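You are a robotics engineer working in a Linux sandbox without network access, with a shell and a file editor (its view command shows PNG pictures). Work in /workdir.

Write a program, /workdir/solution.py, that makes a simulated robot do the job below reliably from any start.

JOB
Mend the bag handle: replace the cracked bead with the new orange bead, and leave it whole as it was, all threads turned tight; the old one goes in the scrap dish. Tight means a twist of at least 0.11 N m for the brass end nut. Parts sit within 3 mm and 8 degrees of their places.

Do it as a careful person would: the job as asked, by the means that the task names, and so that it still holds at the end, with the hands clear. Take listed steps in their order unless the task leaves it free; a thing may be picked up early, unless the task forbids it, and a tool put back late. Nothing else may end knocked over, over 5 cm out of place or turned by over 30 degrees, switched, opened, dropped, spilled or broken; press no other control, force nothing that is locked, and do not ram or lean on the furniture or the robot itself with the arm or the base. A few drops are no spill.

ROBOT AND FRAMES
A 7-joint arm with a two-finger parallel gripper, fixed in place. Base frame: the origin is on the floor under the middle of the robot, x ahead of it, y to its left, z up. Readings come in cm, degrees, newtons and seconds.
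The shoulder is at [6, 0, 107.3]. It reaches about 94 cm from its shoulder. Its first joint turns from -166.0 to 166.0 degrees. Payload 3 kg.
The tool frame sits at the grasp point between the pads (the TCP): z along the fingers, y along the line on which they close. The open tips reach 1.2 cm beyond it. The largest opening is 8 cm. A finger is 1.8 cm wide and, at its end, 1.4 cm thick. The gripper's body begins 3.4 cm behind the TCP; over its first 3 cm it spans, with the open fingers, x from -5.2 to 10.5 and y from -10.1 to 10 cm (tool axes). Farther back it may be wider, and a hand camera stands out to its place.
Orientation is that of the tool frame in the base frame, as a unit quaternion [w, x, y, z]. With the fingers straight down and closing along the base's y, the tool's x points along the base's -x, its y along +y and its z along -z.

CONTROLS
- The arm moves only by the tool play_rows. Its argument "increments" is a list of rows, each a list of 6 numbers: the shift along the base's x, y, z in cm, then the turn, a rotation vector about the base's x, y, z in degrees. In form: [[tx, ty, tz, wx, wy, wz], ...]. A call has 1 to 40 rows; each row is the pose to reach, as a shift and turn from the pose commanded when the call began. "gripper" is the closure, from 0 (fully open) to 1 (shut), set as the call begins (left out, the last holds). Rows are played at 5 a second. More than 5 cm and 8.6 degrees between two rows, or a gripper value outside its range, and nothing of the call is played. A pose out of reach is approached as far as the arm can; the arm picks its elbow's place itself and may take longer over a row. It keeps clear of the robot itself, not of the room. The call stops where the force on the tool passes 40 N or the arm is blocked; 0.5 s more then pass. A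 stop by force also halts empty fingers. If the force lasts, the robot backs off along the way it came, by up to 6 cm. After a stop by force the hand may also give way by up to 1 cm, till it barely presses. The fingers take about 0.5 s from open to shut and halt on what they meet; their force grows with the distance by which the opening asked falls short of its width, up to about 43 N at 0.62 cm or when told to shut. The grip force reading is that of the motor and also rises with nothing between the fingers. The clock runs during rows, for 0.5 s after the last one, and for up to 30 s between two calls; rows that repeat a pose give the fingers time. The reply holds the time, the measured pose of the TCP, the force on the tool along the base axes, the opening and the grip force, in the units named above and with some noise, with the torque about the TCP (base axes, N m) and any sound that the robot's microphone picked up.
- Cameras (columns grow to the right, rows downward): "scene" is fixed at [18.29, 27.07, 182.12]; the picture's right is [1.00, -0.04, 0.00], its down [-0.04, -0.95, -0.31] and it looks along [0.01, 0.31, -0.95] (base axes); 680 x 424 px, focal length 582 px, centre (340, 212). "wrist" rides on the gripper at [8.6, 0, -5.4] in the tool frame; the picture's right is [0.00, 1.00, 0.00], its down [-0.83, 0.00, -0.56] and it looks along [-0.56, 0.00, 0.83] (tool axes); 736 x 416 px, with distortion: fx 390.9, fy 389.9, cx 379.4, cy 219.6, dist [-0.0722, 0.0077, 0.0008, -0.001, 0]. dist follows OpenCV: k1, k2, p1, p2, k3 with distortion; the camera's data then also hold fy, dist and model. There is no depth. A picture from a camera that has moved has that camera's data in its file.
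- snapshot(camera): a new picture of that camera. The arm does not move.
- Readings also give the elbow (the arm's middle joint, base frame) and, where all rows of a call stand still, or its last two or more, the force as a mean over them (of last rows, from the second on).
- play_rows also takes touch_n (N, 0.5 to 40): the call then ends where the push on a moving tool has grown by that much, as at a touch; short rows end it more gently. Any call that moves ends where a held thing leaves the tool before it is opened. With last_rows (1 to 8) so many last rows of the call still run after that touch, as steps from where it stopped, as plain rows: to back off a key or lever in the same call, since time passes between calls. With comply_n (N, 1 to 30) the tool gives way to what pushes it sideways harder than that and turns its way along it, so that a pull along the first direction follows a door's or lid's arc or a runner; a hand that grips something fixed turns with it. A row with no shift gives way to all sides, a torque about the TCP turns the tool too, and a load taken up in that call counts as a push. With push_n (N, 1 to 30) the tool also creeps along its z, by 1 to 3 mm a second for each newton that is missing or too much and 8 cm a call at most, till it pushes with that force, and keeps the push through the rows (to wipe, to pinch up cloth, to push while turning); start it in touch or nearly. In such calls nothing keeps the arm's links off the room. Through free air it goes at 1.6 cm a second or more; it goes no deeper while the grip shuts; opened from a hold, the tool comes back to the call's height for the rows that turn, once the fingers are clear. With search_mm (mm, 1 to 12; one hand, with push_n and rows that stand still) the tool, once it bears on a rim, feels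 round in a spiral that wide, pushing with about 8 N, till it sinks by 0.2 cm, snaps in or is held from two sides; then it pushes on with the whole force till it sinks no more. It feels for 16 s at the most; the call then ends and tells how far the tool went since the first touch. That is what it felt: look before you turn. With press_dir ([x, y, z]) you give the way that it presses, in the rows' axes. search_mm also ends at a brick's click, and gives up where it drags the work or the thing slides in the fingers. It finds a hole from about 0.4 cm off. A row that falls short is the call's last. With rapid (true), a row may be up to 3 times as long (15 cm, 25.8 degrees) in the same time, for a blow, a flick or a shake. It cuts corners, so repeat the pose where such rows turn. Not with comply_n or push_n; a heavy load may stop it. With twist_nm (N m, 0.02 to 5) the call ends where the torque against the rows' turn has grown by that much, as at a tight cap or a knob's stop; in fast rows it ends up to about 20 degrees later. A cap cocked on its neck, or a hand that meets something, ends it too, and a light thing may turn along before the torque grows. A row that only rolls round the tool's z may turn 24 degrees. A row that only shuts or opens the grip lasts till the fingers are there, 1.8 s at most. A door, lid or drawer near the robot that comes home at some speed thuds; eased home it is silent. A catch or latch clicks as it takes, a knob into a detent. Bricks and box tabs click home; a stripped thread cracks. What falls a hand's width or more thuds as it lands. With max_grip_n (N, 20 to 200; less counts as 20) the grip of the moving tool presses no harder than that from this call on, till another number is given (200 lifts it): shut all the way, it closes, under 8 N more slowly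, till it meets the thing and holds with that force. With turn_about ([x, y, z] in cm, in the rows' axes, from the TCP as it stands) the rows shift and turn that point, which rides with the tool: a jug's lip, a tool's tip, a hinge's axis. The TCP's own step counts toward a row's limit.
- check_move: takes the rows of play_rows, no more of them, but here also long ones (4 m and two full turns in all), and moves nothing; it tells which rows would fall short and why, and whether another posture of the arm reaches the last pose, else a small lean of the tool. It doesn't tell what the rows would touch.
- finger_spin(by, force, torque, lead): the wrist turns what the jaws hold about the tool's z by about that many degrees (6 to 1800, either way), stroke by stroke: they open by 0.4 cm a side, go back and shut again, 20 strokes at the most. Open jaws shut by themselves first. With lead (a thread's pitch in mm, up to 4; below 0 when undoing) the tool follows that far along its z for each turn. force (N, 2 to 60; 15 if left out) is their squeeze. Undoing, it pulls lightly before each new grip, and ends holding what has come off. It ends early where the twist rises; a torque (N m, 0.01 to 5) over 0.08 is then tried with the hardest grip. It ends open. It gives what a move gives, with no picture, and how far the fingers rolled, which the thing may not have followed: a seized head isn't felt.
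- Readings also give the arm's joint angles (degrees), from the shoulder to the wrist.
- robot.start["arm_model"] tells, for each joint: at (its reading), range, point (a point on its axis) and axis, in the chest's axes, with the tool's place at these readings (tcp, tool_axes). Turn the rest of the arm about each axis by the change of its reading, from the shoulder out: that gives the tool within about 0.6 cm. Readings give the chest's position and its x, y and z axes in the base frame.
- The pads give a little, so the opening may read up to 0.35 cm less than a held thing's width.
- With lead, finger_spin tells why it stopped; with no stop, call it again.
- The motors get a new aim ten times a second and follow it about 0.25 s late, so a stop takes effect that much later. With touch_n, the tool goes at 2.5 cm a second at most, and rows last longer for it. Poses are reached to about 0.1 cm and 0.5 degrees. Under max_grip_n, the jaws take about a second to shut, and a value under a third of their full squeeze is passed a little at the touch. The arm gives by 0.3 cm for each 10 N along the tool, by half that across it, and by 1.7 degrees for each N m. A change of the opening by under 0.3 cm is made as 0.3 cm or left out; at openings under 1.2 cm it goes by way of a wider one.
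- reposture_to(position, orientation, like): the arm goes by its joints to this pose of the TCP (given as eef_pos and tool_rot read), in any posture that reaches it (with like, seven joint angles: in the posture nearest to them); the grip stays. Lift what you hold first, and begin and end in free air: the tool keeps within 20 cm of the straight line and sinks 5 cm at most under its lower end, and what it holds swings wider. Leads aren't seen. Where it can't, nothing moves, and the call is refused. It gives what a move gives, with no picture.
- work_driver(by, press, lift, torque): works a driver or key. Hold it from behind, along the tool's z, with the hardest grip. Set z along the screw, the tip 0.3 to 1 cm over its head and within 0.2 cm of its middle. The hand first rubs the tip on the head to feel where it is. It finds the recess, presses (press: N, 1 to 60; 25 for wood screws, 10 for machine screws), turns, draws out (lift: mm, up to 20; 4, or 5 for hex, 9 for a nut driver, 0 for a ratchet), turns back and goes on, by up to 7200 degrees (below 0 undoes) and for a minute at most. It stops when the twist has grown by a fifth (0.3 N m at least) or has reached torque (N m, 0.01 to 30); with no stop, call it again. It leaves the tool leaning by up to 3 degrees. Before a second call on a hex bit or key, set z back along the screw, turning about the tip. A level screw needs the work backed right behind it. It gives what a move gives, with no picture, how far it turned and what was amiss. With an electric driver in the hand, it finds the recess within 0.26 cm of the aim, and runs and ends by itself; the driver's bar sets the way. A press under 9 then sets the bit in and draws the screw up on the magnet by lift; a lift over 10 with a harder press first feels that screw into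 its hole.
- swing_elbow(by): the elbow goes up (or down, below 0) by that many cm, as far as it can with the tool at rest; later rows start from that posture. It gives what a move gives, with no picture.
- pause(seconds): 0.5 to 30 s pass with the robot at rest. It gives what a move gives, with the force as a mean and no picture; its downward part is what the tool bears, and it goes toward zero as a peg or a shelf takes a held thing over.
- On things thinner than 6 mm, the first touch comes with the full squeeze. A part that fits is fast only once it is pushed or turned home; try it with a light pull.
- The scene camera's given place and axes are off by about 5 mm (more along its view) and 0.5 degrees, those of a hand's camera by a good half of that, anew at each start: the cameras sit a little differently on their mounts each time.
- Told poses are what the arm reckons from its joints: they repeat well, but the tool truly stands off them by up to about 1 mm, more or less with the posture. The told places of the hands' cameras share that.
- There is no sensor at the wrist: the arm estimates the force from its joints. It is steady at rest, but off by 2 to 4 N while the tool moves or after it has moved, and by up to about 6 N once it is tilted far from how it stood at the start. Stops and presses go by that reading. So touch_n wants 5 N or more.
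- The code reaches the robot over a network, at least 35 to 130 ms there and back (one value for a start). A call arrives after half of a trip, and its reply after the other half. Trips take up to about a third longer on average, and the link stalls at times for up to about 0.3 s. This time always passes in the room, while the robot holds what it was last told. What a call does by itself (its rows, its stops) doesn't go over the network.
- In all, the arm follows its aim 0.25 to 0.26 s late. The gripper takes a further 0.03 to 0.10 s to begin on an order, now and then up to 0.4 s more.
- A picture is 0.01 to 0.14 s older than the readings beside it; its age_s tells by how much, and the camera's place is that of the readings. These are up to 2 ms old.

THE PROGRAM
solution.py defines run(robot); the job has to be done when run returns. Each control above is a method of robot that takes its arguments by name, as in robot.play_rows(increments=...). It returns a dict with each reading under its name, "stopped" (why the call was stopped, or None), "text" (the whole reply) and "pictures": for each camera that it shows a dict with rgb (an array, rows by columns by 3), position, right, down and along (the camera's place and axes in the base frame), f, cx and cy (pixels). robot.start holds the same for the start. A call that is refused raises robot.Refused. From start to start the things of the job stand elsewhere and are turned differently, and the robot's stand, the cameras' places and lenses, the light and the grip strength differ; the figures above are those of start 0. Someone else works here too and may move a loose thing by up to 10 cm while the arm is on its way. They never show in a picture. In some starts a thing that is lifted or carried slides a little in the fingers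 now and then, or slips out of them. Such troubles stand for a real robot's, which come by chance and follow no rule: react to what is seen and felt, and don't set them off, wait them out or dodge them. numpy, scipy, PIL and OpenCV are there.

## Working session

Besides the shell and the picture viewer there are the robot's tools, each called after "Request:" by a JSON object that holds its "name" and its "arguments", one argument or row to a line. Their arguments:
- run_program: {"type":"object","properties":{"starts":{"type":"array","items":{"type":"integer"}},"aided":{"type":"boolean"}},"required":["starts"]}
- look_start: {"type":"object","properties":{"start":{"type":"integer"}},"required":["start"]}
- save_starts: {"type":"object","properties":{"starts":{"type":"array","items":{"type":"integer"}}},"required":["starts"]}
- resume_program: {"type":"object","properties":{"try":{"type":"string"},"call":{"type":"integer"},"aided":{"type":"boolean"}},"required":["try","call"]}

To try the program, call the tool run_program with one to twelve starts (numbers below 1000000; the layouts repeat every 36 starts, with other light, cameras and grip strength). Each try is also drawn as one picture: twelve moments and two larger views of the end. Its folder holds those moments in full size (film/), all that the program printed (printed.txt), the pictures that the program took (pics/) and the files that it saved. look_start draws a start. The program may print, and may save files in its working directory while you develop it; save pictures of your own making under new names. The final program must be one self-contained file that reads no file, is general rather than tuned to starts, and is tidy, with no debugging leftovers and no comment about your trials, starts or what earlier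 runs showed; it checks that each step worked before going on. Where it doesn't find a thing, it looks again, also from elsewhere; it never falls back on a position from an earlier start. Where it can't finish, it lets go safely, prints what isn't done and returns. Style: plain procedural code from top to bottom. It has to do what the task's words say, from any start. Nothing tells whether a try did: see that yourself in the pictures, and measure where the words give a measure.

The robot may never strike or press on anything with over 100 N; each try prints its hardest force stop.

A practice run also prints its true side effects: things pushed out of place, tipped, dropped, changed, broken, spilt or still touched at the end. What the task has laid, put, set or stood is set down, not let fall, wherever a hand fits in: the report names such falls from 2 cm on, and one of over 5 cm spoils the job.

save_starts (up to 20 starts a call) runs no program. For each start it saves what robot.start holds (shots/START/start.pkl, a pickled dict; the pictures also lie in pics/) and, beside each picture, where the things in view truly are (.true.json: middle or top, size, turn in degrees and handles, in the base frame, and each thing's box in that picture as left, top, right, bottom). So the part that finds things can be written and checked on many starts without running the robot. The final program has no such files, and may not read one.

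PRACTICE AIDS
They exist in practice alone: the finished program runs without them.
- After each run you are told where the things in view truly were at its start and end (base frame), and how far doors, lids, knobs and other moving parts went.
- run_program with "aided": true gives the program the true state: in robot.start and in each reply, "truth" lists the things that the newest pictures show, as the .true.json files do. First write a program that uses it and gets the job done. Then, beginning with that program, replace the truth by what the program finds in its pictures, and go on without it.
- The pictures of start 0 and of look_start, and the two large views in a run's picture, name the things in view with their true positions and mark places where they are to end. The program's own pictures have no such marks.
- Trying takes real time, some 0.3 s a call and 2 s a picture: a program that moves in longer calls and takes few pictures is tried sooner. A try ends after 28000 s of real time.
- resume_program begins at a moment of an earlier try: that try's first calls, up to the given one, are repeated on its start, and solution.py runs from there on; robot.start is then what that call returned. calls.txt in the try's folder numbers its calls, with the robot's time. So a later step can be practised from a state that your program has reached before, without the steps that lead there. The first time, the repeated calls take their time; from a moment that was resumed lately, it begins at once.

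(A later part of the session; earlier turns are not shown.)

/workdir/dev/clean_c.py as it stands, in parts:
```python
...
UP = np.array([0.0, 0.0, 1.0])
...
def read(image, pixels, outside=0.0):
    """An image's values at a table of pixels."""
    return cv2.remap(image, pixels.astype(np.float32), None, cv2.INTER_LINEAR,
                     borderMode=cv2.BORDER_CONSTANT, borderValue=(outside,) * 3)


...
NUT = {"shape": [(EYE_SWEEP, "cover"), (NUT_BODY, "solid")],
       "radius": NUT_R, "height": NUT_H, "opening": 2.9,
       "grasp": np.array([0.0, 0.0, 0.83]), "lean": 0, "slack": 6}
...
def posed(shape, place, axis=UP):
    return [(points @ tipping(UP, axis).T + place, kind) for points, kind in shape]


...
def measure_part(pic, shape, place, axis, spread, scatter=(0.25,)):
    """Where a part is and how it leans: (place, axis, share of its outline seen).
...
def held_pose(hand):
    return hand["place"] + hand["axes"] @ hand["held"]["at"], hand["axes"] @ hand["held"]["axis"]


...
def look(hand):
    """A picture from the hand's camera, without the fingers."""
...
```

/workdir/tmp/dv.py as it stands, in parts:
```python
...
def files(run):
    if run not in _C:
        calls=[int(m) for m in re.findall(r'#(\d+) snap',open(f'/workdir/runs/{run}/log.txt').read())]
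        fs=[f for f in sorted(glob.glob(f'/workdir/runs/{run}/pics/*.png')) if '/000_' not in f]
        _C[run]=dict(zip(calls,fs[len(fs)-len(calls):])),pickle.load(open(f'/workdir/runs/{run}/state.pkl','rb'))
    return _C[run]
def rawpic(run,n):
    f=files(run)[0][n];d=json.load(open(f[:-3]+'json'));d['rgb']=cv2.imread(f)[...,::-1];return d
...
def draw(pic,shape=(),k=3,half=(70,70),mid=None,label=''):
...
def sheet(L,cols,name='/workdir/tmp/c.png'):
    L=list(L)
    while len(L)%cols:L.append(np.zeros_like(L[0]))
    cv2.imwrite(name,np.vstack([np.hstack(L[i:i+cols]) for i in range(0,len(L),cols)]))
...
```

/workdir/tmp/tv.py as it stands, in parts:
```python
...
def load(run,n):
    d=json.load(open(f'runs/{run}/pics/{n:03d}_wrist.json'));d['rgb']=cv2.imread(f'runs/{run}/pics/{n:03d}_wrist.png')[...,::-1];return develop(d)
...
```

```bash
cd /workdir && sed -n 110,620p dev/p1_head.py
```

```text
def grid(middle, reach, step):
    """A square of places on the table, indexed by y and then x."""
    ticks = np.arange(-round(reach / step), round(reach / step) + 1) * step
    x, y = np.meshgrid(middle[0] + ticks, middle[1] + ticks)
    return np.dstack([x, y, np.full_like(x, TABLE_Z)])


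def outside_box(name, place, angle, points):
    """How far points lie outside the rim of the tray or dish; below 0 inside it."""
    local = (points - place) @ turn(UP * angle)
    return (np.abs(local[..., :2]) - np.array(BOXES[name]["size"]) / 2).max(axis=-1)


# ---------------------------------------------------------------- pictures

def table_tone(tone):
    """The table's tone in a picture: of the common wood-like colours, the richest."""
    sample = tone[::3, ::3].reshape(-1, 3)
    counts, red, green = np.histogram2d(*sample[:, :2].T, [np.arange(-0.1, 0.6, 0.02),
                                                          np.arange(-0.1, 0.9, 0.02)])
    counts = cv2.GaussianBlur(counts, (0, 0), 1)
    common = (counts == cv2.dilate(counts, np.ones((5, 5)))) & (counts > len(sample) / 600)
    peaks = [(red[i] + 0.01, green[j] + 0.01) for i, j in zip(*np.nonzero(common))]
    peaks = [(a, b) for a, b in peaks if 0.12 < a < 0.42 and 0.24 < b < 0.62]
    if not peaks:
        return np.array([0.26, 0.39, 5.0])
    near = (np.abs(sample[:, :2] - max(peaks, key=sum)) < (0.05, 0.08)).all(axis=1)
    return np.median(sample[near], axis=0)


def develop(raw, table=None):
    """A picture with its camera as a matrix and its colours relative to the table's."""
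    rgb = np.asarray(raw["rgb"], np.float32)
    log = np.log(cv2.GaussianBlur(rgb, (0, 0), 0.8) + 8)
    tone = np.dstack([log[..., 0] - log[..., 1], log[..., 1] - log[..., 2], log[..., 1]])
    table = table_tone(tone) if table is None else table
    return {"rgb": rgb, "tone": (tone - table).astype(np.float32), "table": table,
            "place": np.array(raw["position"], float),
            "axes": np.array([raw["right"], raw["down"], raw["along"]], float),
            "focal": np.array([raw["f"], raw.get("fy", raw["f"])]),
            "centre": np.array([raw["cx"], raw["cy"]]),
            "dist": np.array(raw.get("dist", np.zeros(5)), float),
            "hidden": np.zeros(rgb.shape[:2], np.float32)}


def remounted(pic, mount):
    """The picture with its camera shifted and turned in its own axes."""
    return dict(pic, place=pic["place"] + mount[:3] @ pic["axes"],
                axes=turn(mount[3:]) @ pic["axes"])


def project(pic, points):
    """The pixels of points; those far outside the view land outside the picture."""
    c = (points - pic["place"]) @ pic["axes"].T
    depth = np.maximum(c[..., 2], 0.1)
    x, y = np.clip(c[..., 0] / depth, -1.5, 1.5), np.clip(c[..., 1] / depth, -1.5, 1.5)
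    k1, k2, p1, p2, k3 = pic["dist"]
    r2 = x * x + y * y
    bulge = 1 + r2 * (k1 + r2 * (k2 + r2 * k3))
    u = x * bulge + 2 * p1 * x * y + p2 * (r2 + 2 * x * x)
    v = y * bulge + 2 * p2 * x * y + p1 * (r2 + 2 * y * y)
    return np.stack([u, v], axis=-1) * pic["focal"] + pic["centre"]


def masked(pic, points):
    """The picture without what a convex body covers."""
    hull = cv2.convexHull(np.round(project(pic, points)).astype(np.int32))
    return dict(pic, hidden=cv2.fillConvexPoly(pic["hidden"].copy(), hull, 1.0))


def read(image, pixels, outside=0.0):
    """An image's values at a table of pixels."""
    return cv2.remap(image, pixels.astype(np.float32), None, cv2.INTER_LINEAR,
                     borderMode=cv2.BORDER_CONSTANT, borderValue=(outside,) * 3)


def likeness(pic, colour):
    """How well each pixel has a colour, from 0 to 1."""
    middle, spread = COLOURS[colour]
    off = (pic["tone"][..., :2] - np.float32(middle)) / np.float32(spread)
    return (1 - pic["hidden"]) / (1 + (off ** 2).sum(axis=2) ** 2)


# ---------------------------------------------------------------- finding things roughly

def spot_handle(pic, middle, reach):
    """Where the beads' colours stand one above the other: (place, score)."""
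    places = grid(middle, reach, min(0.3, reach / 30))
    toward = (pic["place"] - places) * (1, 1, 0)
    toward /= np.linalg.norm(toward, axis=2, keepdims=True) + 1e-6
    across = np.cross(toward, UP)
    maps = {colour: likeness(pic, colour) for colour in set(STACK)}

    def seen(colour, z, shift):
        return read(maps[colour], project(pic, places + shift + UP * (z - TABLE_Z)))

    score = sum(np.sqrt(seen(colour, z, 1.1 * toward)) for colour, z in zip(STACK, STACK_Z))
    score += sum(seen("green", TABLE_Z + 2.5, 1.3 * (toward + side * across)) for side in (-1, 1))
    for side in (-1, 1):
        score -= sum(seen("green", z, 2.2 * side * across) for z in STACK_Z[[2, 4]])
    wood = read(likeness(pic, "wood"), project(pic, places))
    size = int(14 / (places[0, 1, 0] - places[0, 0, 0]))
    score = score / 7 * np.minimum(1, 3 * cv2.blur(wood, (size, size)))
    best = np.unravel_index(score.argmax(), score.shape)
    return places[best], score[best]


def match_box(pic, name, middle, reach, step, angles):
    """The best place and turn for the tray or dish among those given: (place, turn, score)."""
    box = BOXES[name]
    margin = np.hypot(*box["size"]) / 2 + 2
    places = grid(middle, reach + margin, step)
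    low, high = project(pic, places), project(pic, places + UP * (box["top"] - TABLE_Z))
    like, wood = likeness(pic, box["colour"]), likeness(pic, "wood")
    inside = np.minimum(read(like, low), read(like, high))
    around = np.maximum(read(wood, low), read(wood, high))
    offsets = grid((0, 0), margin, step)
    far = np.linalg.norm(places[..., :2] - middle[:2], axis=2) > reach
    best = (middle, 0.0, -np.inf)
    for angle in angles:
        out = outside_box(name, 0, angle, offsets).astype(np.float32)
        core, body, halo = (np.clip(0.5 - (out - grown) / step, 0, 1) for grown in (-1.5, 0, 1.5))
        rim, ring = body - core, halo - body
        kernel = (rim / rim.sum() + body / body.sum()) / 2 - ring / ring.sum()
        score = cv2.filter2D(inside - around, -1, kernel, borderType=cv2.BORDER_CONSTANT) / 2
        score[far] = -1
        peak = np.unravel_index(score.argmax(), score.shape)
        if score[peak] > best[2]:
            best = (places[peak], angle, score[peak])
    return best


def spot_box(pic, name, middle, reach):
    """Find the tray or the dish: (place, turn, score)."""
    place, angle, _ = match_box(pic, name, middle, reach, 0.6, range(0, 180, 10))
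    return match_box(pic, name, place, 1.5, 0.2, angle + np.arange(-8, 9, 2))


def spot_parts(pic, colour, middle, reach):
    """The places of bead-sized patches of a colour, the clearest first."""
    step = 0.2
    places = grid(middle, reach + 2.6, step) + UP * 1.5
    like = read(likeness(pic, colour), project(pic, places))
    radius = np.linalg.norm(grid((0, 0), 2.6, step)[..., :2], axis=2)
    disc, ring = np.clip(1.5 - radius, 0, 0.5), (radius > 1.8) & (radius < 2.6)
    score = cv2.filter2D(like, -1, disc / disc.sum() - ring / ring.sum())
    peaks = (score == cv2.dilate(score, np.ones((13, 13)))) & (score > 0.15)
    peaks &= np.linalg.norm(places[..., :2] - middle[:2], axis=2) < reach
    return list(places[peaks][np.argsort(-score[peaks])])


# ---------------------------------------------------------------- measuring outlines

# A shape is a list of convex outlines, front to back: a "solid" shows an edge and
# hides what is behind it, a "rim" only shows an edge and a "cover" only hides.
DIRECTIONS = rings([(1.0, 0.0)], 32)[:, :2]
BEAD_BODY = rings([(BEAD_R - (BEAD_R - FACE_R) * abs(t) ** 2.1, t * BEAD_H / 2)
                   for t in np.linspace(-1, 1, 15)])
NUT_BODY = rings([(NUT_R, -NUT_H / 2), (NUT_R, NUT_H / 2 - 0.28), (EYE_R, NUT_H / 2)])
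NUT_FACE = rings([(EYE_R, NUT_H / 2)])
EYE_PROFILE = [(EYE_R, NUT_H / 2)] + [(x * EYE_R, NUT_H / 2 + EYE_H + (y - 1) * EYE_R)
                                      for x, y in DIRECTIONS[:9]]
EYE = np.array([(side * x, y, z) for x, z in EYE_PROFILE for side in (-1, 1)
                for y in (-EYE_T / 2, EYE_T / 2)])
EYE_SWEEP = rings(EYE_PROFILE)           # all that the eye may cover, however it is turned

# The two kinds of part, about the middles of their bodies. The grasp is where that
# middle sits in the tool frame; the lean is the tool's, give or take the slack.
BEAD = {"shape": [(rings([(HOLE_R, BEAD_H / 2)]), "rim"), (rings([(FACE_R, BEAD_H / 2)]), "rim"),
                  (BEAD_BODY, "solid")],
        "radius": BEAD_R, "height": BEAD_H, "opening": 3.4,
        "grasp": np.array([-0.3, 0.0, 0.6]), "lean": LEAN, "slack": 14}
NUT = {"shape": [(EYE_SWEEP, "cover"), (NUT_BODY, "solid")],
       "radius": NUT_R, "height": NUT_H, "opening": 2.9,
       "grasp": np.array([0.0, 0.0, 0.83]), "lean": 0, "slack": 6}


def part_of(name):
    return NUT if name == "nut" else BEAD


def posed(shape, place, axis=UP):
    return [(points @ tipping(UP, axis).T + place, kind) for points, kind in shape]


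def lying_shapes(part, axis):
    """The shapes of a part on its side: a nut's eye may lie flat or stand on edge."""
    if part is BEAD:
        return [[(BEAD_BODY, "solid")]]
    on_edge = EYE @ turn(UP * bearing(SHOULDER + axis)).T
    return [[(NUT_BODY, "solid"), (eye, "solid")] for eye in (EYE_SWEEP, on_edge)]


def stack_shape(place, count, nut=False):
    """The lowest beads of the handle, and its nut."""
    shape = [(points + UP * NUT_Z, "cover") for points in (EYE_SWEEP, NUT_BODY) if nut]
    shape += [(BEAD_BODY + UP * z, "solid") for z in STACK_Z[:count][::-1]]
    return posed(shape, place - UP * TABLE_Z)


def find_edges(pic, pixels, normals, reach):
    """How far along their normals the edges near these pixels lie, and how sharp they are."""
    steps = np.arange(-reach - 1.5, reach + 1.75, 0.5)
    line = pixels[:, None] + steps[:, None] * normals[:, None]
    along = normals[:, None, ::-1] * (1, -1)
    colour = sum(read(pic["rgb"], line + k * along) for k in (-1, 0, 1)) / 3
    slope = np.linalg.norm(colour[:, 4:] - colour[:, :-4], axis=2)
    steps = steps[2:-2]
    peak = (slope[:, 1:-1] >= slope[:, :-2]) & (slope[:, 1:-1] > slope[:, 2:])
    merit = np.sqrt(slope[:, 1:-1]) * peak * np.exp(-0.5 * (steps[1:-1] / reach) ** 2)
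    rows, best = np.arange(len(pixels)), merit.argmax(axis=1) + 1
    before, here, after = (slope[rows, best + k] for k in (-1, 0, 1))
    fine = 0.25 * (after - before) / np.maximum(2 * here - before - after, 1e-3)
    return steps[best] + np.clip(fine, -0.5, 0.5), here * (merit.max(axis=1) > 0)


def stations(pixels):
    """Evenly spaced marks round the hull of some pixels: (corner pairs, shares, normals)."""
    hull = cv2.convexHull(pixels.astype(np.float32), returnPoints=False)[:, 0]
    pairs = np.c_[hull, np.roll(hull, -1)]
    sides = pixels[pairs[:, 1]] - pixels[pairs[:, 0]]
    lengths = np.linalg.norm(sides, axis=1) + 1e-9
    ends = np.cumsum(lengths)
    marks = np.linspace(0, ends[-1], int(np.clip(ends[-1] / 3, 12, 80)), endpoint=False)
    side = np.searchsorted(ends, marks)
    rest = (ends[side] - marks) / lengths[side]
    return pairs[side], np.c_[rest, 1 - rest], sides[side, ::-1] * (1, -1) / lengths[side, None]


def mark_pixels(pic, points, pairs, shares):
    return (project(pic, points[pairs]) * shares[..., None]).sum(axis=1)


def trace(views, reach):
    """Match the visible parts of outlines with edges.

    A view is a picture and a shape. Gives each outline's marks, and for all
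    the marks together the offsets of their edges and the weights.
    """
    marks, offsets, weights = [], [[0.0]], [[0.0]]
    for pic, shape in views:
        covers = []
        for points, kind in shape:
            pairs, shares, normals = stations(project(pic, points))
            pixels = mark_pixels(pic, points, pairs, shares)
            keep = read(pic["hidden"], pixels[None], 1.0)[0] < 0.5
            keep &= ((pixels > 5) & (pixels < np.array(pic["hidden"].shape[::-1]) - 6)).all(axis=1)
            keep &= kind != "cover"
            for cover in covers:
                keep &= (pixels @ DIRECTIONS.T - cover).max(axis=1) > 2
            if kind != "rim":
                covers.append((pixels @ DIRECTIONS.T).max(axis=0))
            marks.append((pairs[keep], shares[keep], normals[keep]))
            if keep.any():
                offset, sharp = find_edges(pic, pixels[keep], normals[keep], reach)
                offsets.append(offset)
                weights.append(sharp ** 2 / (sharp ** 2 + 15 ** 2))
    return marks, np.concatenate(offsets), np.concatenate(weights)


def along_normals(views, marks):
    outlines = [(pic, points) for pic, shape in views for points, _ in shape]
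    return np.concatenate([[0.0]] + [(mark_pixels(pic, points, pairs, shares) * normals).sum(axis=1)
                                     for (pic, points), (pairs, shares, normals)
                                     in zip(outlines, marks)])


def fit(model, start, prior, spread, reaches=(6, 4, 3, 2, 2)):
    """Adjust a model's numbers till its outlines lie on edges: (numbers, share that does)."""
    x, spread = np.array(start, float), np.array(spread, float)
    for reach in reaches:
        views = model(x)
        marks, offsets, weights = trace(views, reach)
        here = along_normals(views, marks)
        slopes = np.column_stack([along_normals(model(x + 0.01 * step), marks) - here
                                  for step in np.diag(spread)]) / 0.01
        step = np.zeros(len(x))
        for _ in range(8):
            miss = offsets - slopes @ step
            pull = slopes.T * weights / (1 + (miss / (0.35 * reach)) ** 2) ** 2
            step = np.linalg.solve(pull @ slopes + np.eye(len(x)),
                                   pull @ offsets + (prior - x) / spread)
        x += step * spread
    return x, (weights * (np.abs(miss) < 1)).sum() / max(len(miss), 16)


def settle(model, prior, spread, scatter):
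    """The best fit from the prior and from places round it; the first two numbers are x and y."""
    shifts = np.vstack([np.zeros(3)] + [rings([(radius, 0)], 6 * (1 + i))
                                        for i, radius in enumerate(scatter)])
    starts = prior + np.pad(shifts[:, :2], ((0, 0), (0, len(prior) - 2)))
    return max((fit(model, start, prior, spread) for start in starts), key=lambda f: f[1])


def measure_stack(pic, place, count, nut=False, scatter=(0.15,)):
    """Where the handle stands in one picture: (place, share of its outline seen)."""
    x, share = settle(lambda x: [(pic, stack_shape(at_height(x, place[2]), count, nut))],
                      place[:2], [1, 1], scatter)
    return at_height(x, place[2]), share


def measure_part(pic, shape, place, axis, spread, scatter=(0.25,)):
    """Where a part is and how it leans: (place, axis, share of its outline seen).

    The spread tells how far off the guess may be: sideways, in height and in degrees.
    """
    def leaning(x):
        return tipping(UP, axis) @ turn([x[3], x[4], 0]) @ UP

    x, share = settle(lambda x: [(pic, posed(shape, x[:3], leaning(x)))],
                      np.r_[place, 0, 0], np.array(spread)[[0, 0, 1, 2, 2]], scatter)
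    return x[:3], leaning(x), share


def measure_lying(pic, part, place, axis, scatter=(0.25,)):
    """The same for a part that lies on its side."""
    return max((measure_part(pic, shape, place, axis, (1, 0.02, 8), scatter)
                for shape in lying_shapes(part, axis)), key=lambda pose: pose[2])


def match_silhouette(pic, ground, spot, trials):
    """Which of some (shape, axis) best covers what stands out from the ground's colour
    near a spot: (place, axis, score). Unlike edges, this is not misled by glints and shadows."""
    step, half = 0.1, 30
    places = grid(spot, 4.4, step) + UP * (spot[2] - TABLE_Z)
    pixels = project(pic, places)
    light = read(pic["tone"], pixels)[..., 2]
    plain = read(likeness(pic, ground) + pic["hidden"], pixels, 1.0)
    plain[light > np.median(light) + 0.4] = 0
    best = (spot, UP, -np.inf)
    for shape, axis in trials:
        body = np.zeros((2 * half + 1,) * 2, np.float32)
        for points, _ in posed(shape, spot - pic["place"], axis):
            flat = points * (spot[2] - pic["place"][2]) / points[:, 2:] + pic["place"] - spot
            corners = np.round(flat[:, :2] / step + half).astype(np.int32)
            cv2.fillConvexPoly(body, cv2.convexHull(corners), 1)
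        ring = cv2.dilate(body, np.ones((11, 11))) - body
        score = cv2.matchTemplate(plain, ring / ring.sum() - body / body.sum(), cv2.TM_CCORR)
        row, column = np.unravel_index(score.argmax(), score.shape)
        if score[row, column] > best[2]:
            best = (places[row + half, column + half], axis, score[row, column])
    return best


def measure_eye(pics, place):
    """The direction of an upright nut's eye, give or take half a turn."""
    def share(angle):
        shape = [(EYE @ turn(UP * angle).T, "solid"), (NUT_FACE, "rim"), (NUT_BODY, "solid")]
        return sum(measure_part(pic, shape, place, UP, (0.1, 0.03, 0.1), ())[2] for pic in pics)

    angles = max(range(0, 180, 10), key=share) + np.arange(-12, 13, 3)
    shares = np.array([share(angle) for angle in angles])
    return np.average(angles, weights=(shares / shares.max()) ** 30)


def calibrate(pics, place):
    """From several views of the whole handle: (its place, the camera's mount, share seen)."""
    prior = np.r_[place, np.zeros(6)]
    spread = np.array([1, 1, 0.03, 0.3, 0.3, 0.3, 0.4, 0.4, 0.4])
    rod = np.outer(STACK_Z[2:] - TABLE_Z, UP)
    seen = [project(pic, measure_stack(pic, place, 5, True, (0.4, 0.8, 1.2))[0] + rod)
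            for pic in pics]

    def misses(x):
        shown = [project(remounted(pic, x[3:]), x[:3] + rod) for pic in pics]
        return np.r_[np.ravel(np.subtract(shown, seen)) / 3, (x - prior) / spread]

    def model(x):
        return [(remounted(pic, x[3:]), stack_shape(x[:3], 5, nut=True)) for pic in pics]

    start = least_squares(misses, prior, loss="soft_l1").x
    x, share = fit(model, start, prior, spread, (10, 8, 6, 4, 3, 2, 2))
    return x[:3], x[3:], share
```

```bash
cd /workdir && cat > tmp/cl.py <<'EOF'
"pictures of a clean run, with mount/tool offsets from a dev run of the same start"
from dv import *
def campose(d): return np.array(d['position'],float), np.array([d['right'],d['down'],d['along']],float).T
def getc(run,num,dev,gap=3.4,held=None):
    fs,st=files(dev); n=sorted(fs)[9]
    h0=st[n][0]; p0,R0=campose(rawpic(dev,n))
    Rt=R0.T@h0['axes']; pt=R0.T@(h0['place']-p0)
    f=f'/workdir/runs/{run}/pics/{num:03d}_wrist.png'
    d=json.load(open(f[:-3]+'json'));d['rgb']=cv2.imread(f)[...,::-1]
    p,R=campose(d)
    class Rb:
        def snapshot(s,camera): return {'pictures':{camera:d}}
    hand=dict(place=p+R@pt,axes=R@Rt,gap=gap,held=held,mount=h0['mount'],table=h0['table'],robot=Rb())
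    return look(hand),hand,pickle.loads(pickle.dumps(st[n][1]))
EOF
cd tmp && cat > t1.py <<'EOF'
from cl import *
L=[]
for num in (51,60,68,76):
    held={'name':'nut','at':NUT['grasp']+np.array([0,0,.25]),'axis':np.array([0,0,-1.])}
    pic,hand,site=getc('045_start138',num,'046_start138',1.9,held)
    for dz in (0,.3,.6,.9):
        p,a=held_pose(hand)
        place,axis,share=measure_part(pic,NUT['shape'],p-dz*UP,a,(0.2,0.2,3))
        print(num,dz,(place-hand['place'])@hand['axes'],axis@hand['axes'],round(share,2))
        if num==51: L.append(draw(pic,posed(NUT['shape'],place,axis),k=2.5,half=(70,80),label=dz))
sheet(L,4)
EOF
python3 t1.py; grep -n -A3 "sight_held" /workdir/runs/046_start138/log.txt | grep -E "held|meas" | head -30 | cut -c1-170
```

```text
51 0 [-0.14  -0.064  0.89 ] [-0.014 -0.001 -1.   ] 0.57
51 0.3 [ 0.027 -0.087  1.809] [ 0.013  0.003 -1.   ] 0.76
51 0.6 [-0.02  -0.086  1.864] [ 0.004  0.01  -1.   ] 0.78
51 0.9 [-0.058 -0.084  1.909] [-0.005  0.014 -1.   ] 0.78
60 0 [-0.138 -0.062  0.88 ] [-0.015 -0.011 -1.   ] 0.6
60 0.3 [ 0.048 -0.074  1.787] [ 0.008 -0.006 -1.   ] 0.79
60 0.6 [-0.003 -0.071  1.847] [-0.002 -0.001 -1.   ] 0.8
60 0.9 [-0.037 -0.07   1.888] [-0.011  0.002 -1.   ] 0.78
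68 0 [-0.125 -0.062  0.867] [-0.019 -0.011 -1.   ] 0.62
68 0.3 [ 0.048 -0.072  1.793] [ 0.006 -0.007 -1.   ] 0.8
68 0.6 [ 0.001 -0.069  1.849] [-0.006 -0.002 -1.   ] 0.81
68 0.9 [-0.04  -0.067  1.897] [-0.015  0.001 -1.   ] 0.82
76 0 [-0.129 -0.062  0.859] [-0.016 -0.013 -1.   ] 0.62
76 0.3 [ 0.032 -0.07   1.789] [ 0.012 -0.003 -1.   ] 0.78
76 0.6 [-0.029 -0.067  1.86 ] [ 0.002  0.004 -1.   ] 0.81
76 0.9 [-0.067 -0.065  1.905] [-0.008  0.008 -1.   ] 0.8
93:    > sight_held  
94-      = measure_part shape [30.39 48.61 93.55] [-0.   -0.01  1.  ] [0.20, 0.20, 3] -> [[30.41 48.61 93.41], [ 0.01 -0.03  1.  ], 0.90]
95-      held [-0.   -0.01  1.2 ] axis lean 1.2 side 1.3
136:    > sight_held  
137-      = measure_part shape [14.74 49.63 93.97] [-0.01  0.    1.  ] [0.30, 0.30, 8] -> [[14.81 49.66 94.07], [-0.02 -0.01  1.  ], 0.84]
138-      held [-0.21 -0.05  0.51] axis lean 44.1 side 0.1
180:    > sight_held  
181-      = measure_part shape [15.03 49.75 93.93] [ 0. -0.  1.] [0.30, 0.30, 8] -> [[14.97 49.69 94.05], [ 0.01 -0.01  1.  ], 0.70]
182-      held [-0.32 -0.04  0.43] axis lean 45.1 side 0.3
228:    > sight_held  
229-      = measure_part shape [10.53 64.09 93.93] [-0.   -0.01  1.  ] [0.30, 0.30, 8] -> [[10.63 64.04 94.04], [-0.02 -0.02  1.  ], 0.76]
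230-      held [-0.18 -0.01  0.63] axis lean 44.0 side 0.2
281:    > sight_held  
282-      = measure_part shape [47.27 59.95 91.99] [-0.  0.  1.] [0.30, 0.30, 8] -> [[47.25 60.04 92.1 ], [-0.01 -0.01  1.  ], 0.73]
283-      held [-0.21 -0.07  0.53] axis lean 44.2 side 0.4
284-    = measure_stack [50.37 60.17 74.05] 2 False -> [[50.31 60.18 74.05], 0.72]
332:    > sight_held  
333-      = measure_part shape [47.08 60.01 91.89] [ 0. -0.  1.] [0.30, 0.30, 8] -> [[47.12 60.03 92.  ], [-0.   -0.01  1.  ], 0.63]
334-      held [-0.24 -0.01  0.54] axis lean 44.7 side 0.4
335-    = measure_stack [50.37 60.17 74.05] 3 False -> [[50.31 60.2  74.05], 0.72]
382:    > sight_held  
383-      = measure_part shape [47.22 59.94 91.96] [0. 0. 1.] [0.30, 0.30, 8] -> [[47.15 59.98 92.11], [-0.01  0.    1.  ], 0.81]
384-      held [-0.22 -0.04  0.47] axis lean 44.2 side 0.3
385-    = measure_stack [50.37 60.17 74.05] 4 False -> [[50.37 60.23 74.05], 0.72]
470:    > sight_held  
471-      = measure_part shape [48.74 61.18 91.72] [0. 0. 1.] [0.20, 0.20, 3] -> [[48.69 61.19 91.74], [ 0.01 -0.01  1.  ], 0.91]
472-      held [0.04 0.   0.79] axis lean -1.0 side -0.4
473-    = measure_stack [50.37 60.17 74.05] 5 False -> [[50.4  60.17 74.05], 0.73]
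```

```bash
cd /workdir; python3 - <<'EOF'
import glob,re,numpy as np
rows=[]
for f in sorted(glob.glob('runs/0[2-4]*/log.txt')):
    last=None;name=None;ins=False
    for l in open(f):
        m=re.search(r'= grip (\w+)',l)
        if m: name=m.group(1);ins=False
        if '> sight_held' in l: ins=True
        m2=re.search(r'= measure_part.*, ([\d.]+)\]$',l)
        if m2: share=float(m2.group(1))
        m=re.search(r'held \[([^\]]*)\] axis lean (\S+) side (\S+)',l)
        if m:
            at=np.array(m.group(1).split(),float)
            if ins and last is not None: rows.append((f[5:18],name,last,at,share,m.group(2),m.group(3)))
            last=at;ins=False
print(len(rows))
for r in rows:
    if np.linalg.norm(r[3]-r[2])>0.3 or r[4]<0.55: print(*r)
EOF
```

```text
609
022_start9/lo green [-0.29  0.01  0.62] [-0.03 -0.05  0.45] 0.74 43.9 -0.0
022_start9/lo cream [-0.36  0.06  0.64] [-0.16 -0.04  0.43] 0.91 37.9 -0.6
023_start12/l nut [ 0.   -0.    1.74] [-0.21 -0.13  1.52] 0.86 -1.7 0.0
023_start8/lo cream [-0.37 -0.03  0.57] [-0.07  0.07  0.57] 0.81 44.8 -0.8
027_start19/l cracked [-0.28 -0.03  0.6 ] [-0.71 -0.03  0.99] 0.86 59.4 -0.1
028_start20/l nut [-0.04  0.03  0.89] [-0.16  0.22  0.71] 0.52 -56.5 0.6
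030_start37/l nut [-0.    0.01  1.06] [-0.15  0.17  0.93] 0.47 0.0 0.4
030_start38/l green [-0.31 -0.    0.66] [-0.23 -0.    0.57] 0.46 -42.0 -6.1
030_start59/l cream [-0.33 -0.    0.53] [-0.46  0.05  0.8 ] 0.93 49.6 0.3
031_start17/l cream [-0.34  0.06  0.66] [-0.1  -0.14  0.77] 0.79 44.1 0.0
031_start17/l nut [0.04 0.03 0.83] [ 0.17 -0.01  1.12] 0.95 2.1 -0.3
035_start40/l green [-0.32 -0.04  0.61] [-0.01 -0.08  0.69] 0.7 40.9 0.1
036_start71/l nut [-0.    0.    1.06] [ 0.05 -0.21  1.07] 0.44 0.9 -0.4
036_start71/l green [-0.29 -0.07  0.65] [-0.27  0.    0.41] 0.54 -39.2 -4.4
037_start62/l nut [-0.05 -0.    0.89] [-0.2   0.16  0.66] 0.84 -57.7 -1.0
038_start50/l nut [-0.01  0.05  0.85] [-0.01  0.05  0.85] 0.27 -56.6 -29.9
038_start84/l nut [-0.   -0.    1.17] [-0.   -0.    1.17] 0.35 0.6 0.0
038_start84/l orange [-0.3   0.04  0.64] [-0.33 -0.07  0.63] 0.49 -85.7 -16.0
```

```bash
cd /workdir && grep -n -A22 "> unscrew" runs/046_start138/log.txt | cut -c1-420 | head -30
```

```text
70:  > unscrew [50.41 60.19 89.  ] 
71-    #27 play_r 2 {'gripper': 0.575} t52 [49.15 58.51 93.56] F [ 0.3 -1.6  1.8] gap 3.37 0N q [56 40 -3 80  2 60 -1]  
72-    #28 play_r 4  t53 [50.44 60.17 93.67] F [ 0.  -1.2 -0.4] gap 3.37 0N q [56 44 -3 72  2 63 -1]  
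73-    #29 play_r 4  t54 [50.4  60.2  91.31] F [-0.6 -0.5  0.9] gap 3.37 0N q [56 46 -3 73  2 61 -1]  
74-    #30 play_r 4  t56 [50.42 60.2  89.76] F [-0.1 -0.7  1.6] gap 3.37 0N q [56 47 -3 74  2 60 -1]  
75-    #31 finger  {'by': -1800.0, 'force': 15, 'lead': -0.8} t119 [50.54 60.01 90.28] F [ 2.  -0.8 -0.6] gap 3.2 0N q [  27   54   41   72  -36   66 -194]  fingers rolled: -930.0 | strokes: 6
76-    #32 swing_  {'by': 20} t121 [50.5  60.04 90.33] F [0.7 0.4 1.1] gap 3.2 0N q [  50   46    4   74   -4   60 -208]  out of reach, approached as far as the arm can: row 1
77-    #33 finger  {'by': -1800.0, 'force': 15, 'lead': -0.8} t191 [50.51 60.07 90.68] F [ 0.3 -2.5 -0.6] gap 3.06 0N q [  30   51   34   73  -30   64 -177]  fingers rolled: -880.0 | strokes: 6
78-    #34 swing_  {'by': 20} t192 [50.48 60.08 90.71] F [ 0.8 -1.2 -2. ] gap 3.06 0N q [  45   46   12   74  -11   60 -186]  out of reach, approached as far as the arm can: row 1
79-    #35 finger  {'by': -1070.0, 'force': 15, 'lead': -0.8} t222 [50.45 60.05 91.39] F [ 0.7 -0.5 -1. ] gap 1.87 19N q [  34   49   29   74  -25   63 -189] STOP it has come off its thread and is still held fingers rolled: -370.0 | strokes: 3
80-    #36 play_r 3 {'gripper': 0.83375, 'max_grip_n': 25} t223 [50.45 60.06 91.37] F [ 0.7 -0.3 -0.9] gap 1.87 24N q [  34   49   29   74  -25   63 -189]  
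81-    = grip nut [50.46 60.05 90.31] -> None
82-      held [-0.01 -0.    1.06] axis lean 0.3 side 0.9
83-    #37 play_r 4 {'touch_n': 11} t225 [50.44 60.12 92.58] F [ 0.6 -2.1 -0.7] gap 1.87 24N q [  34   48   29   73  -25   64 -189]  
84-    #38 swing_  {'by': 20} t226 [50.47 60.13 92.65] F [ 0.6 -1.1 -1.1] gap 1.87 24N q [  40   46   20   73  -17   63 -193]  out of reach, approached as far as the arm can: row 1
85-  > park  
86-    > find_box tray 
87-      #39 play_r 2  t227 [49.42 58.59 92.6 ] F [-0.7  1.1 -0.1] gap 1.87 24N q [  38   42   21   80  -17   60 -192]  
88-      #40 play_r 14  t230 [30.4  48.61 94.61] F [1.  1.  0.4] gap 1.87 24N q [ 51   9  13 127  -3  44 -88]  
89-      #41 snap wrist orang[18.0,53.5,75.6]/0/0.0 green[50.5,60.0,84.9]/0/0.0 cream[50.5,60.0,87.1]/0/1.0 brass[30.5,48.5,94.1]/1/-95.0 crack[50.5,60.0,82.7]/0/0.0
90-      = spot_box tray [22.45 52.73 74.  ] 30 -> [[22.25 52.73 74.  ], 0, 0.76]
91-      = spot_box dish [22.45 52.73 74.  ] 30 -> [[17.25 67.73 74.  ], 0, 0.40]
92-    = find_box  -> {}
```

```bash
cd /workdir && python3 - <<'EOF'
import glob,re,numpy as np
n=0
for f in sorted(glob.glob('runs/0[2-4]*/log.txt')):
    L=open(f).read().split('\n'); n+=1
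    tg=None;stack={}
    for i,l in enumerate(L):
        m=re.search(r'= grip (\w+)',l)
        if m:
            name=m.group(1); mm=[re.search(r' t(\d+) ',x) for x in L[i-3:i]]; mm=[x for x in mm if x]; tg=int(mm[-1].group(1)) if mm else None
        m=re.match(r'( *)> (\w+)',l)
        if m: stack={k:v for k,v in stack.items() if k<len(m.group(1))}; stack[len(m.group(1))]=m.group(2)
        if 'left the tool' in l and 'FAULT' not in L[i-1]:
            ind=len(l)-len(l.lstrip())
            m=re.search(r't(\d+) \[([^\]]*)\]',l)
            key={'nut':'brass','cracked':'crack','orange':'orang'}.get(name,name)
            nxt=[re.findall(key+r'\[[^\]]*\]/\w+',x) for x in L[i:i+40] if 'snap' in x]
            print(f[5:17],name,'t+%d'%(int(m.group(1))-tg),m.group(2),'/'.join(v for k,v in sorted(stack.items()) if k<ind),[x for x in nxt if x][:1])
print(n)
EOF
grep -c "slipped" runs/033*/printed.txt runs/040*/printed.txt runs/045*/printed.txt | grep -v ":0"; cat runs/033*/printed.txt runs/040*/printed.txt runs/045*/printed.txt | grep Setback | sed 's/.*: //' | sort | uniq -c
```

```text
023_start10/ nut t+2 12.61 54.87 82.56 add_nut/pick_up []
027_start33/ nut t+2 22.93 55.43 84.97 add_nut/pick_up [['brass[22.6,54.7,76.1]/0']]
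028_start15/ nut t+4 37.32 55.6  93.45 remove_nut/park/find_box [['brass[30.5,59.4,74.8]/106']]
028_start20/ nut t+1 17.58 49.83 83.54 add_nut/pick_up [['brass[19.9,50.1,75.7]/81']]
030_start37/ nut t+6 35.31 59.74 92.66 remove_nut/nut_on_rod [['brass[35.5,60.0,90.3]/0']]
runs/033_start108/printed.txt:1
runs/033_start111/printed.txt:1
runs/040_start123/printed.txt:1
runs/040_start131/printed.txt:2
runs/045_start133/printed.txt:1
runs/045_start134/printed.txt:1
runs/045_start138/printed.txt:1
     14 it found no way there; nothing moved.
      3 something is in the way of the nut part.
      4 the green part is no longer where it was.
      9 the green part was not found.
      1 the nut did not come tight.
      1 the nut part is no longer where it was.
      3 the nut part needs a new grip.
      6 the nut part was not found.
      8 the part slipped out of the fingers.Traceback (most recent call last):
  File "<stdin>", line 17, in <module>
AttributeError: 'NoneType' object has no attribute 'group'
```

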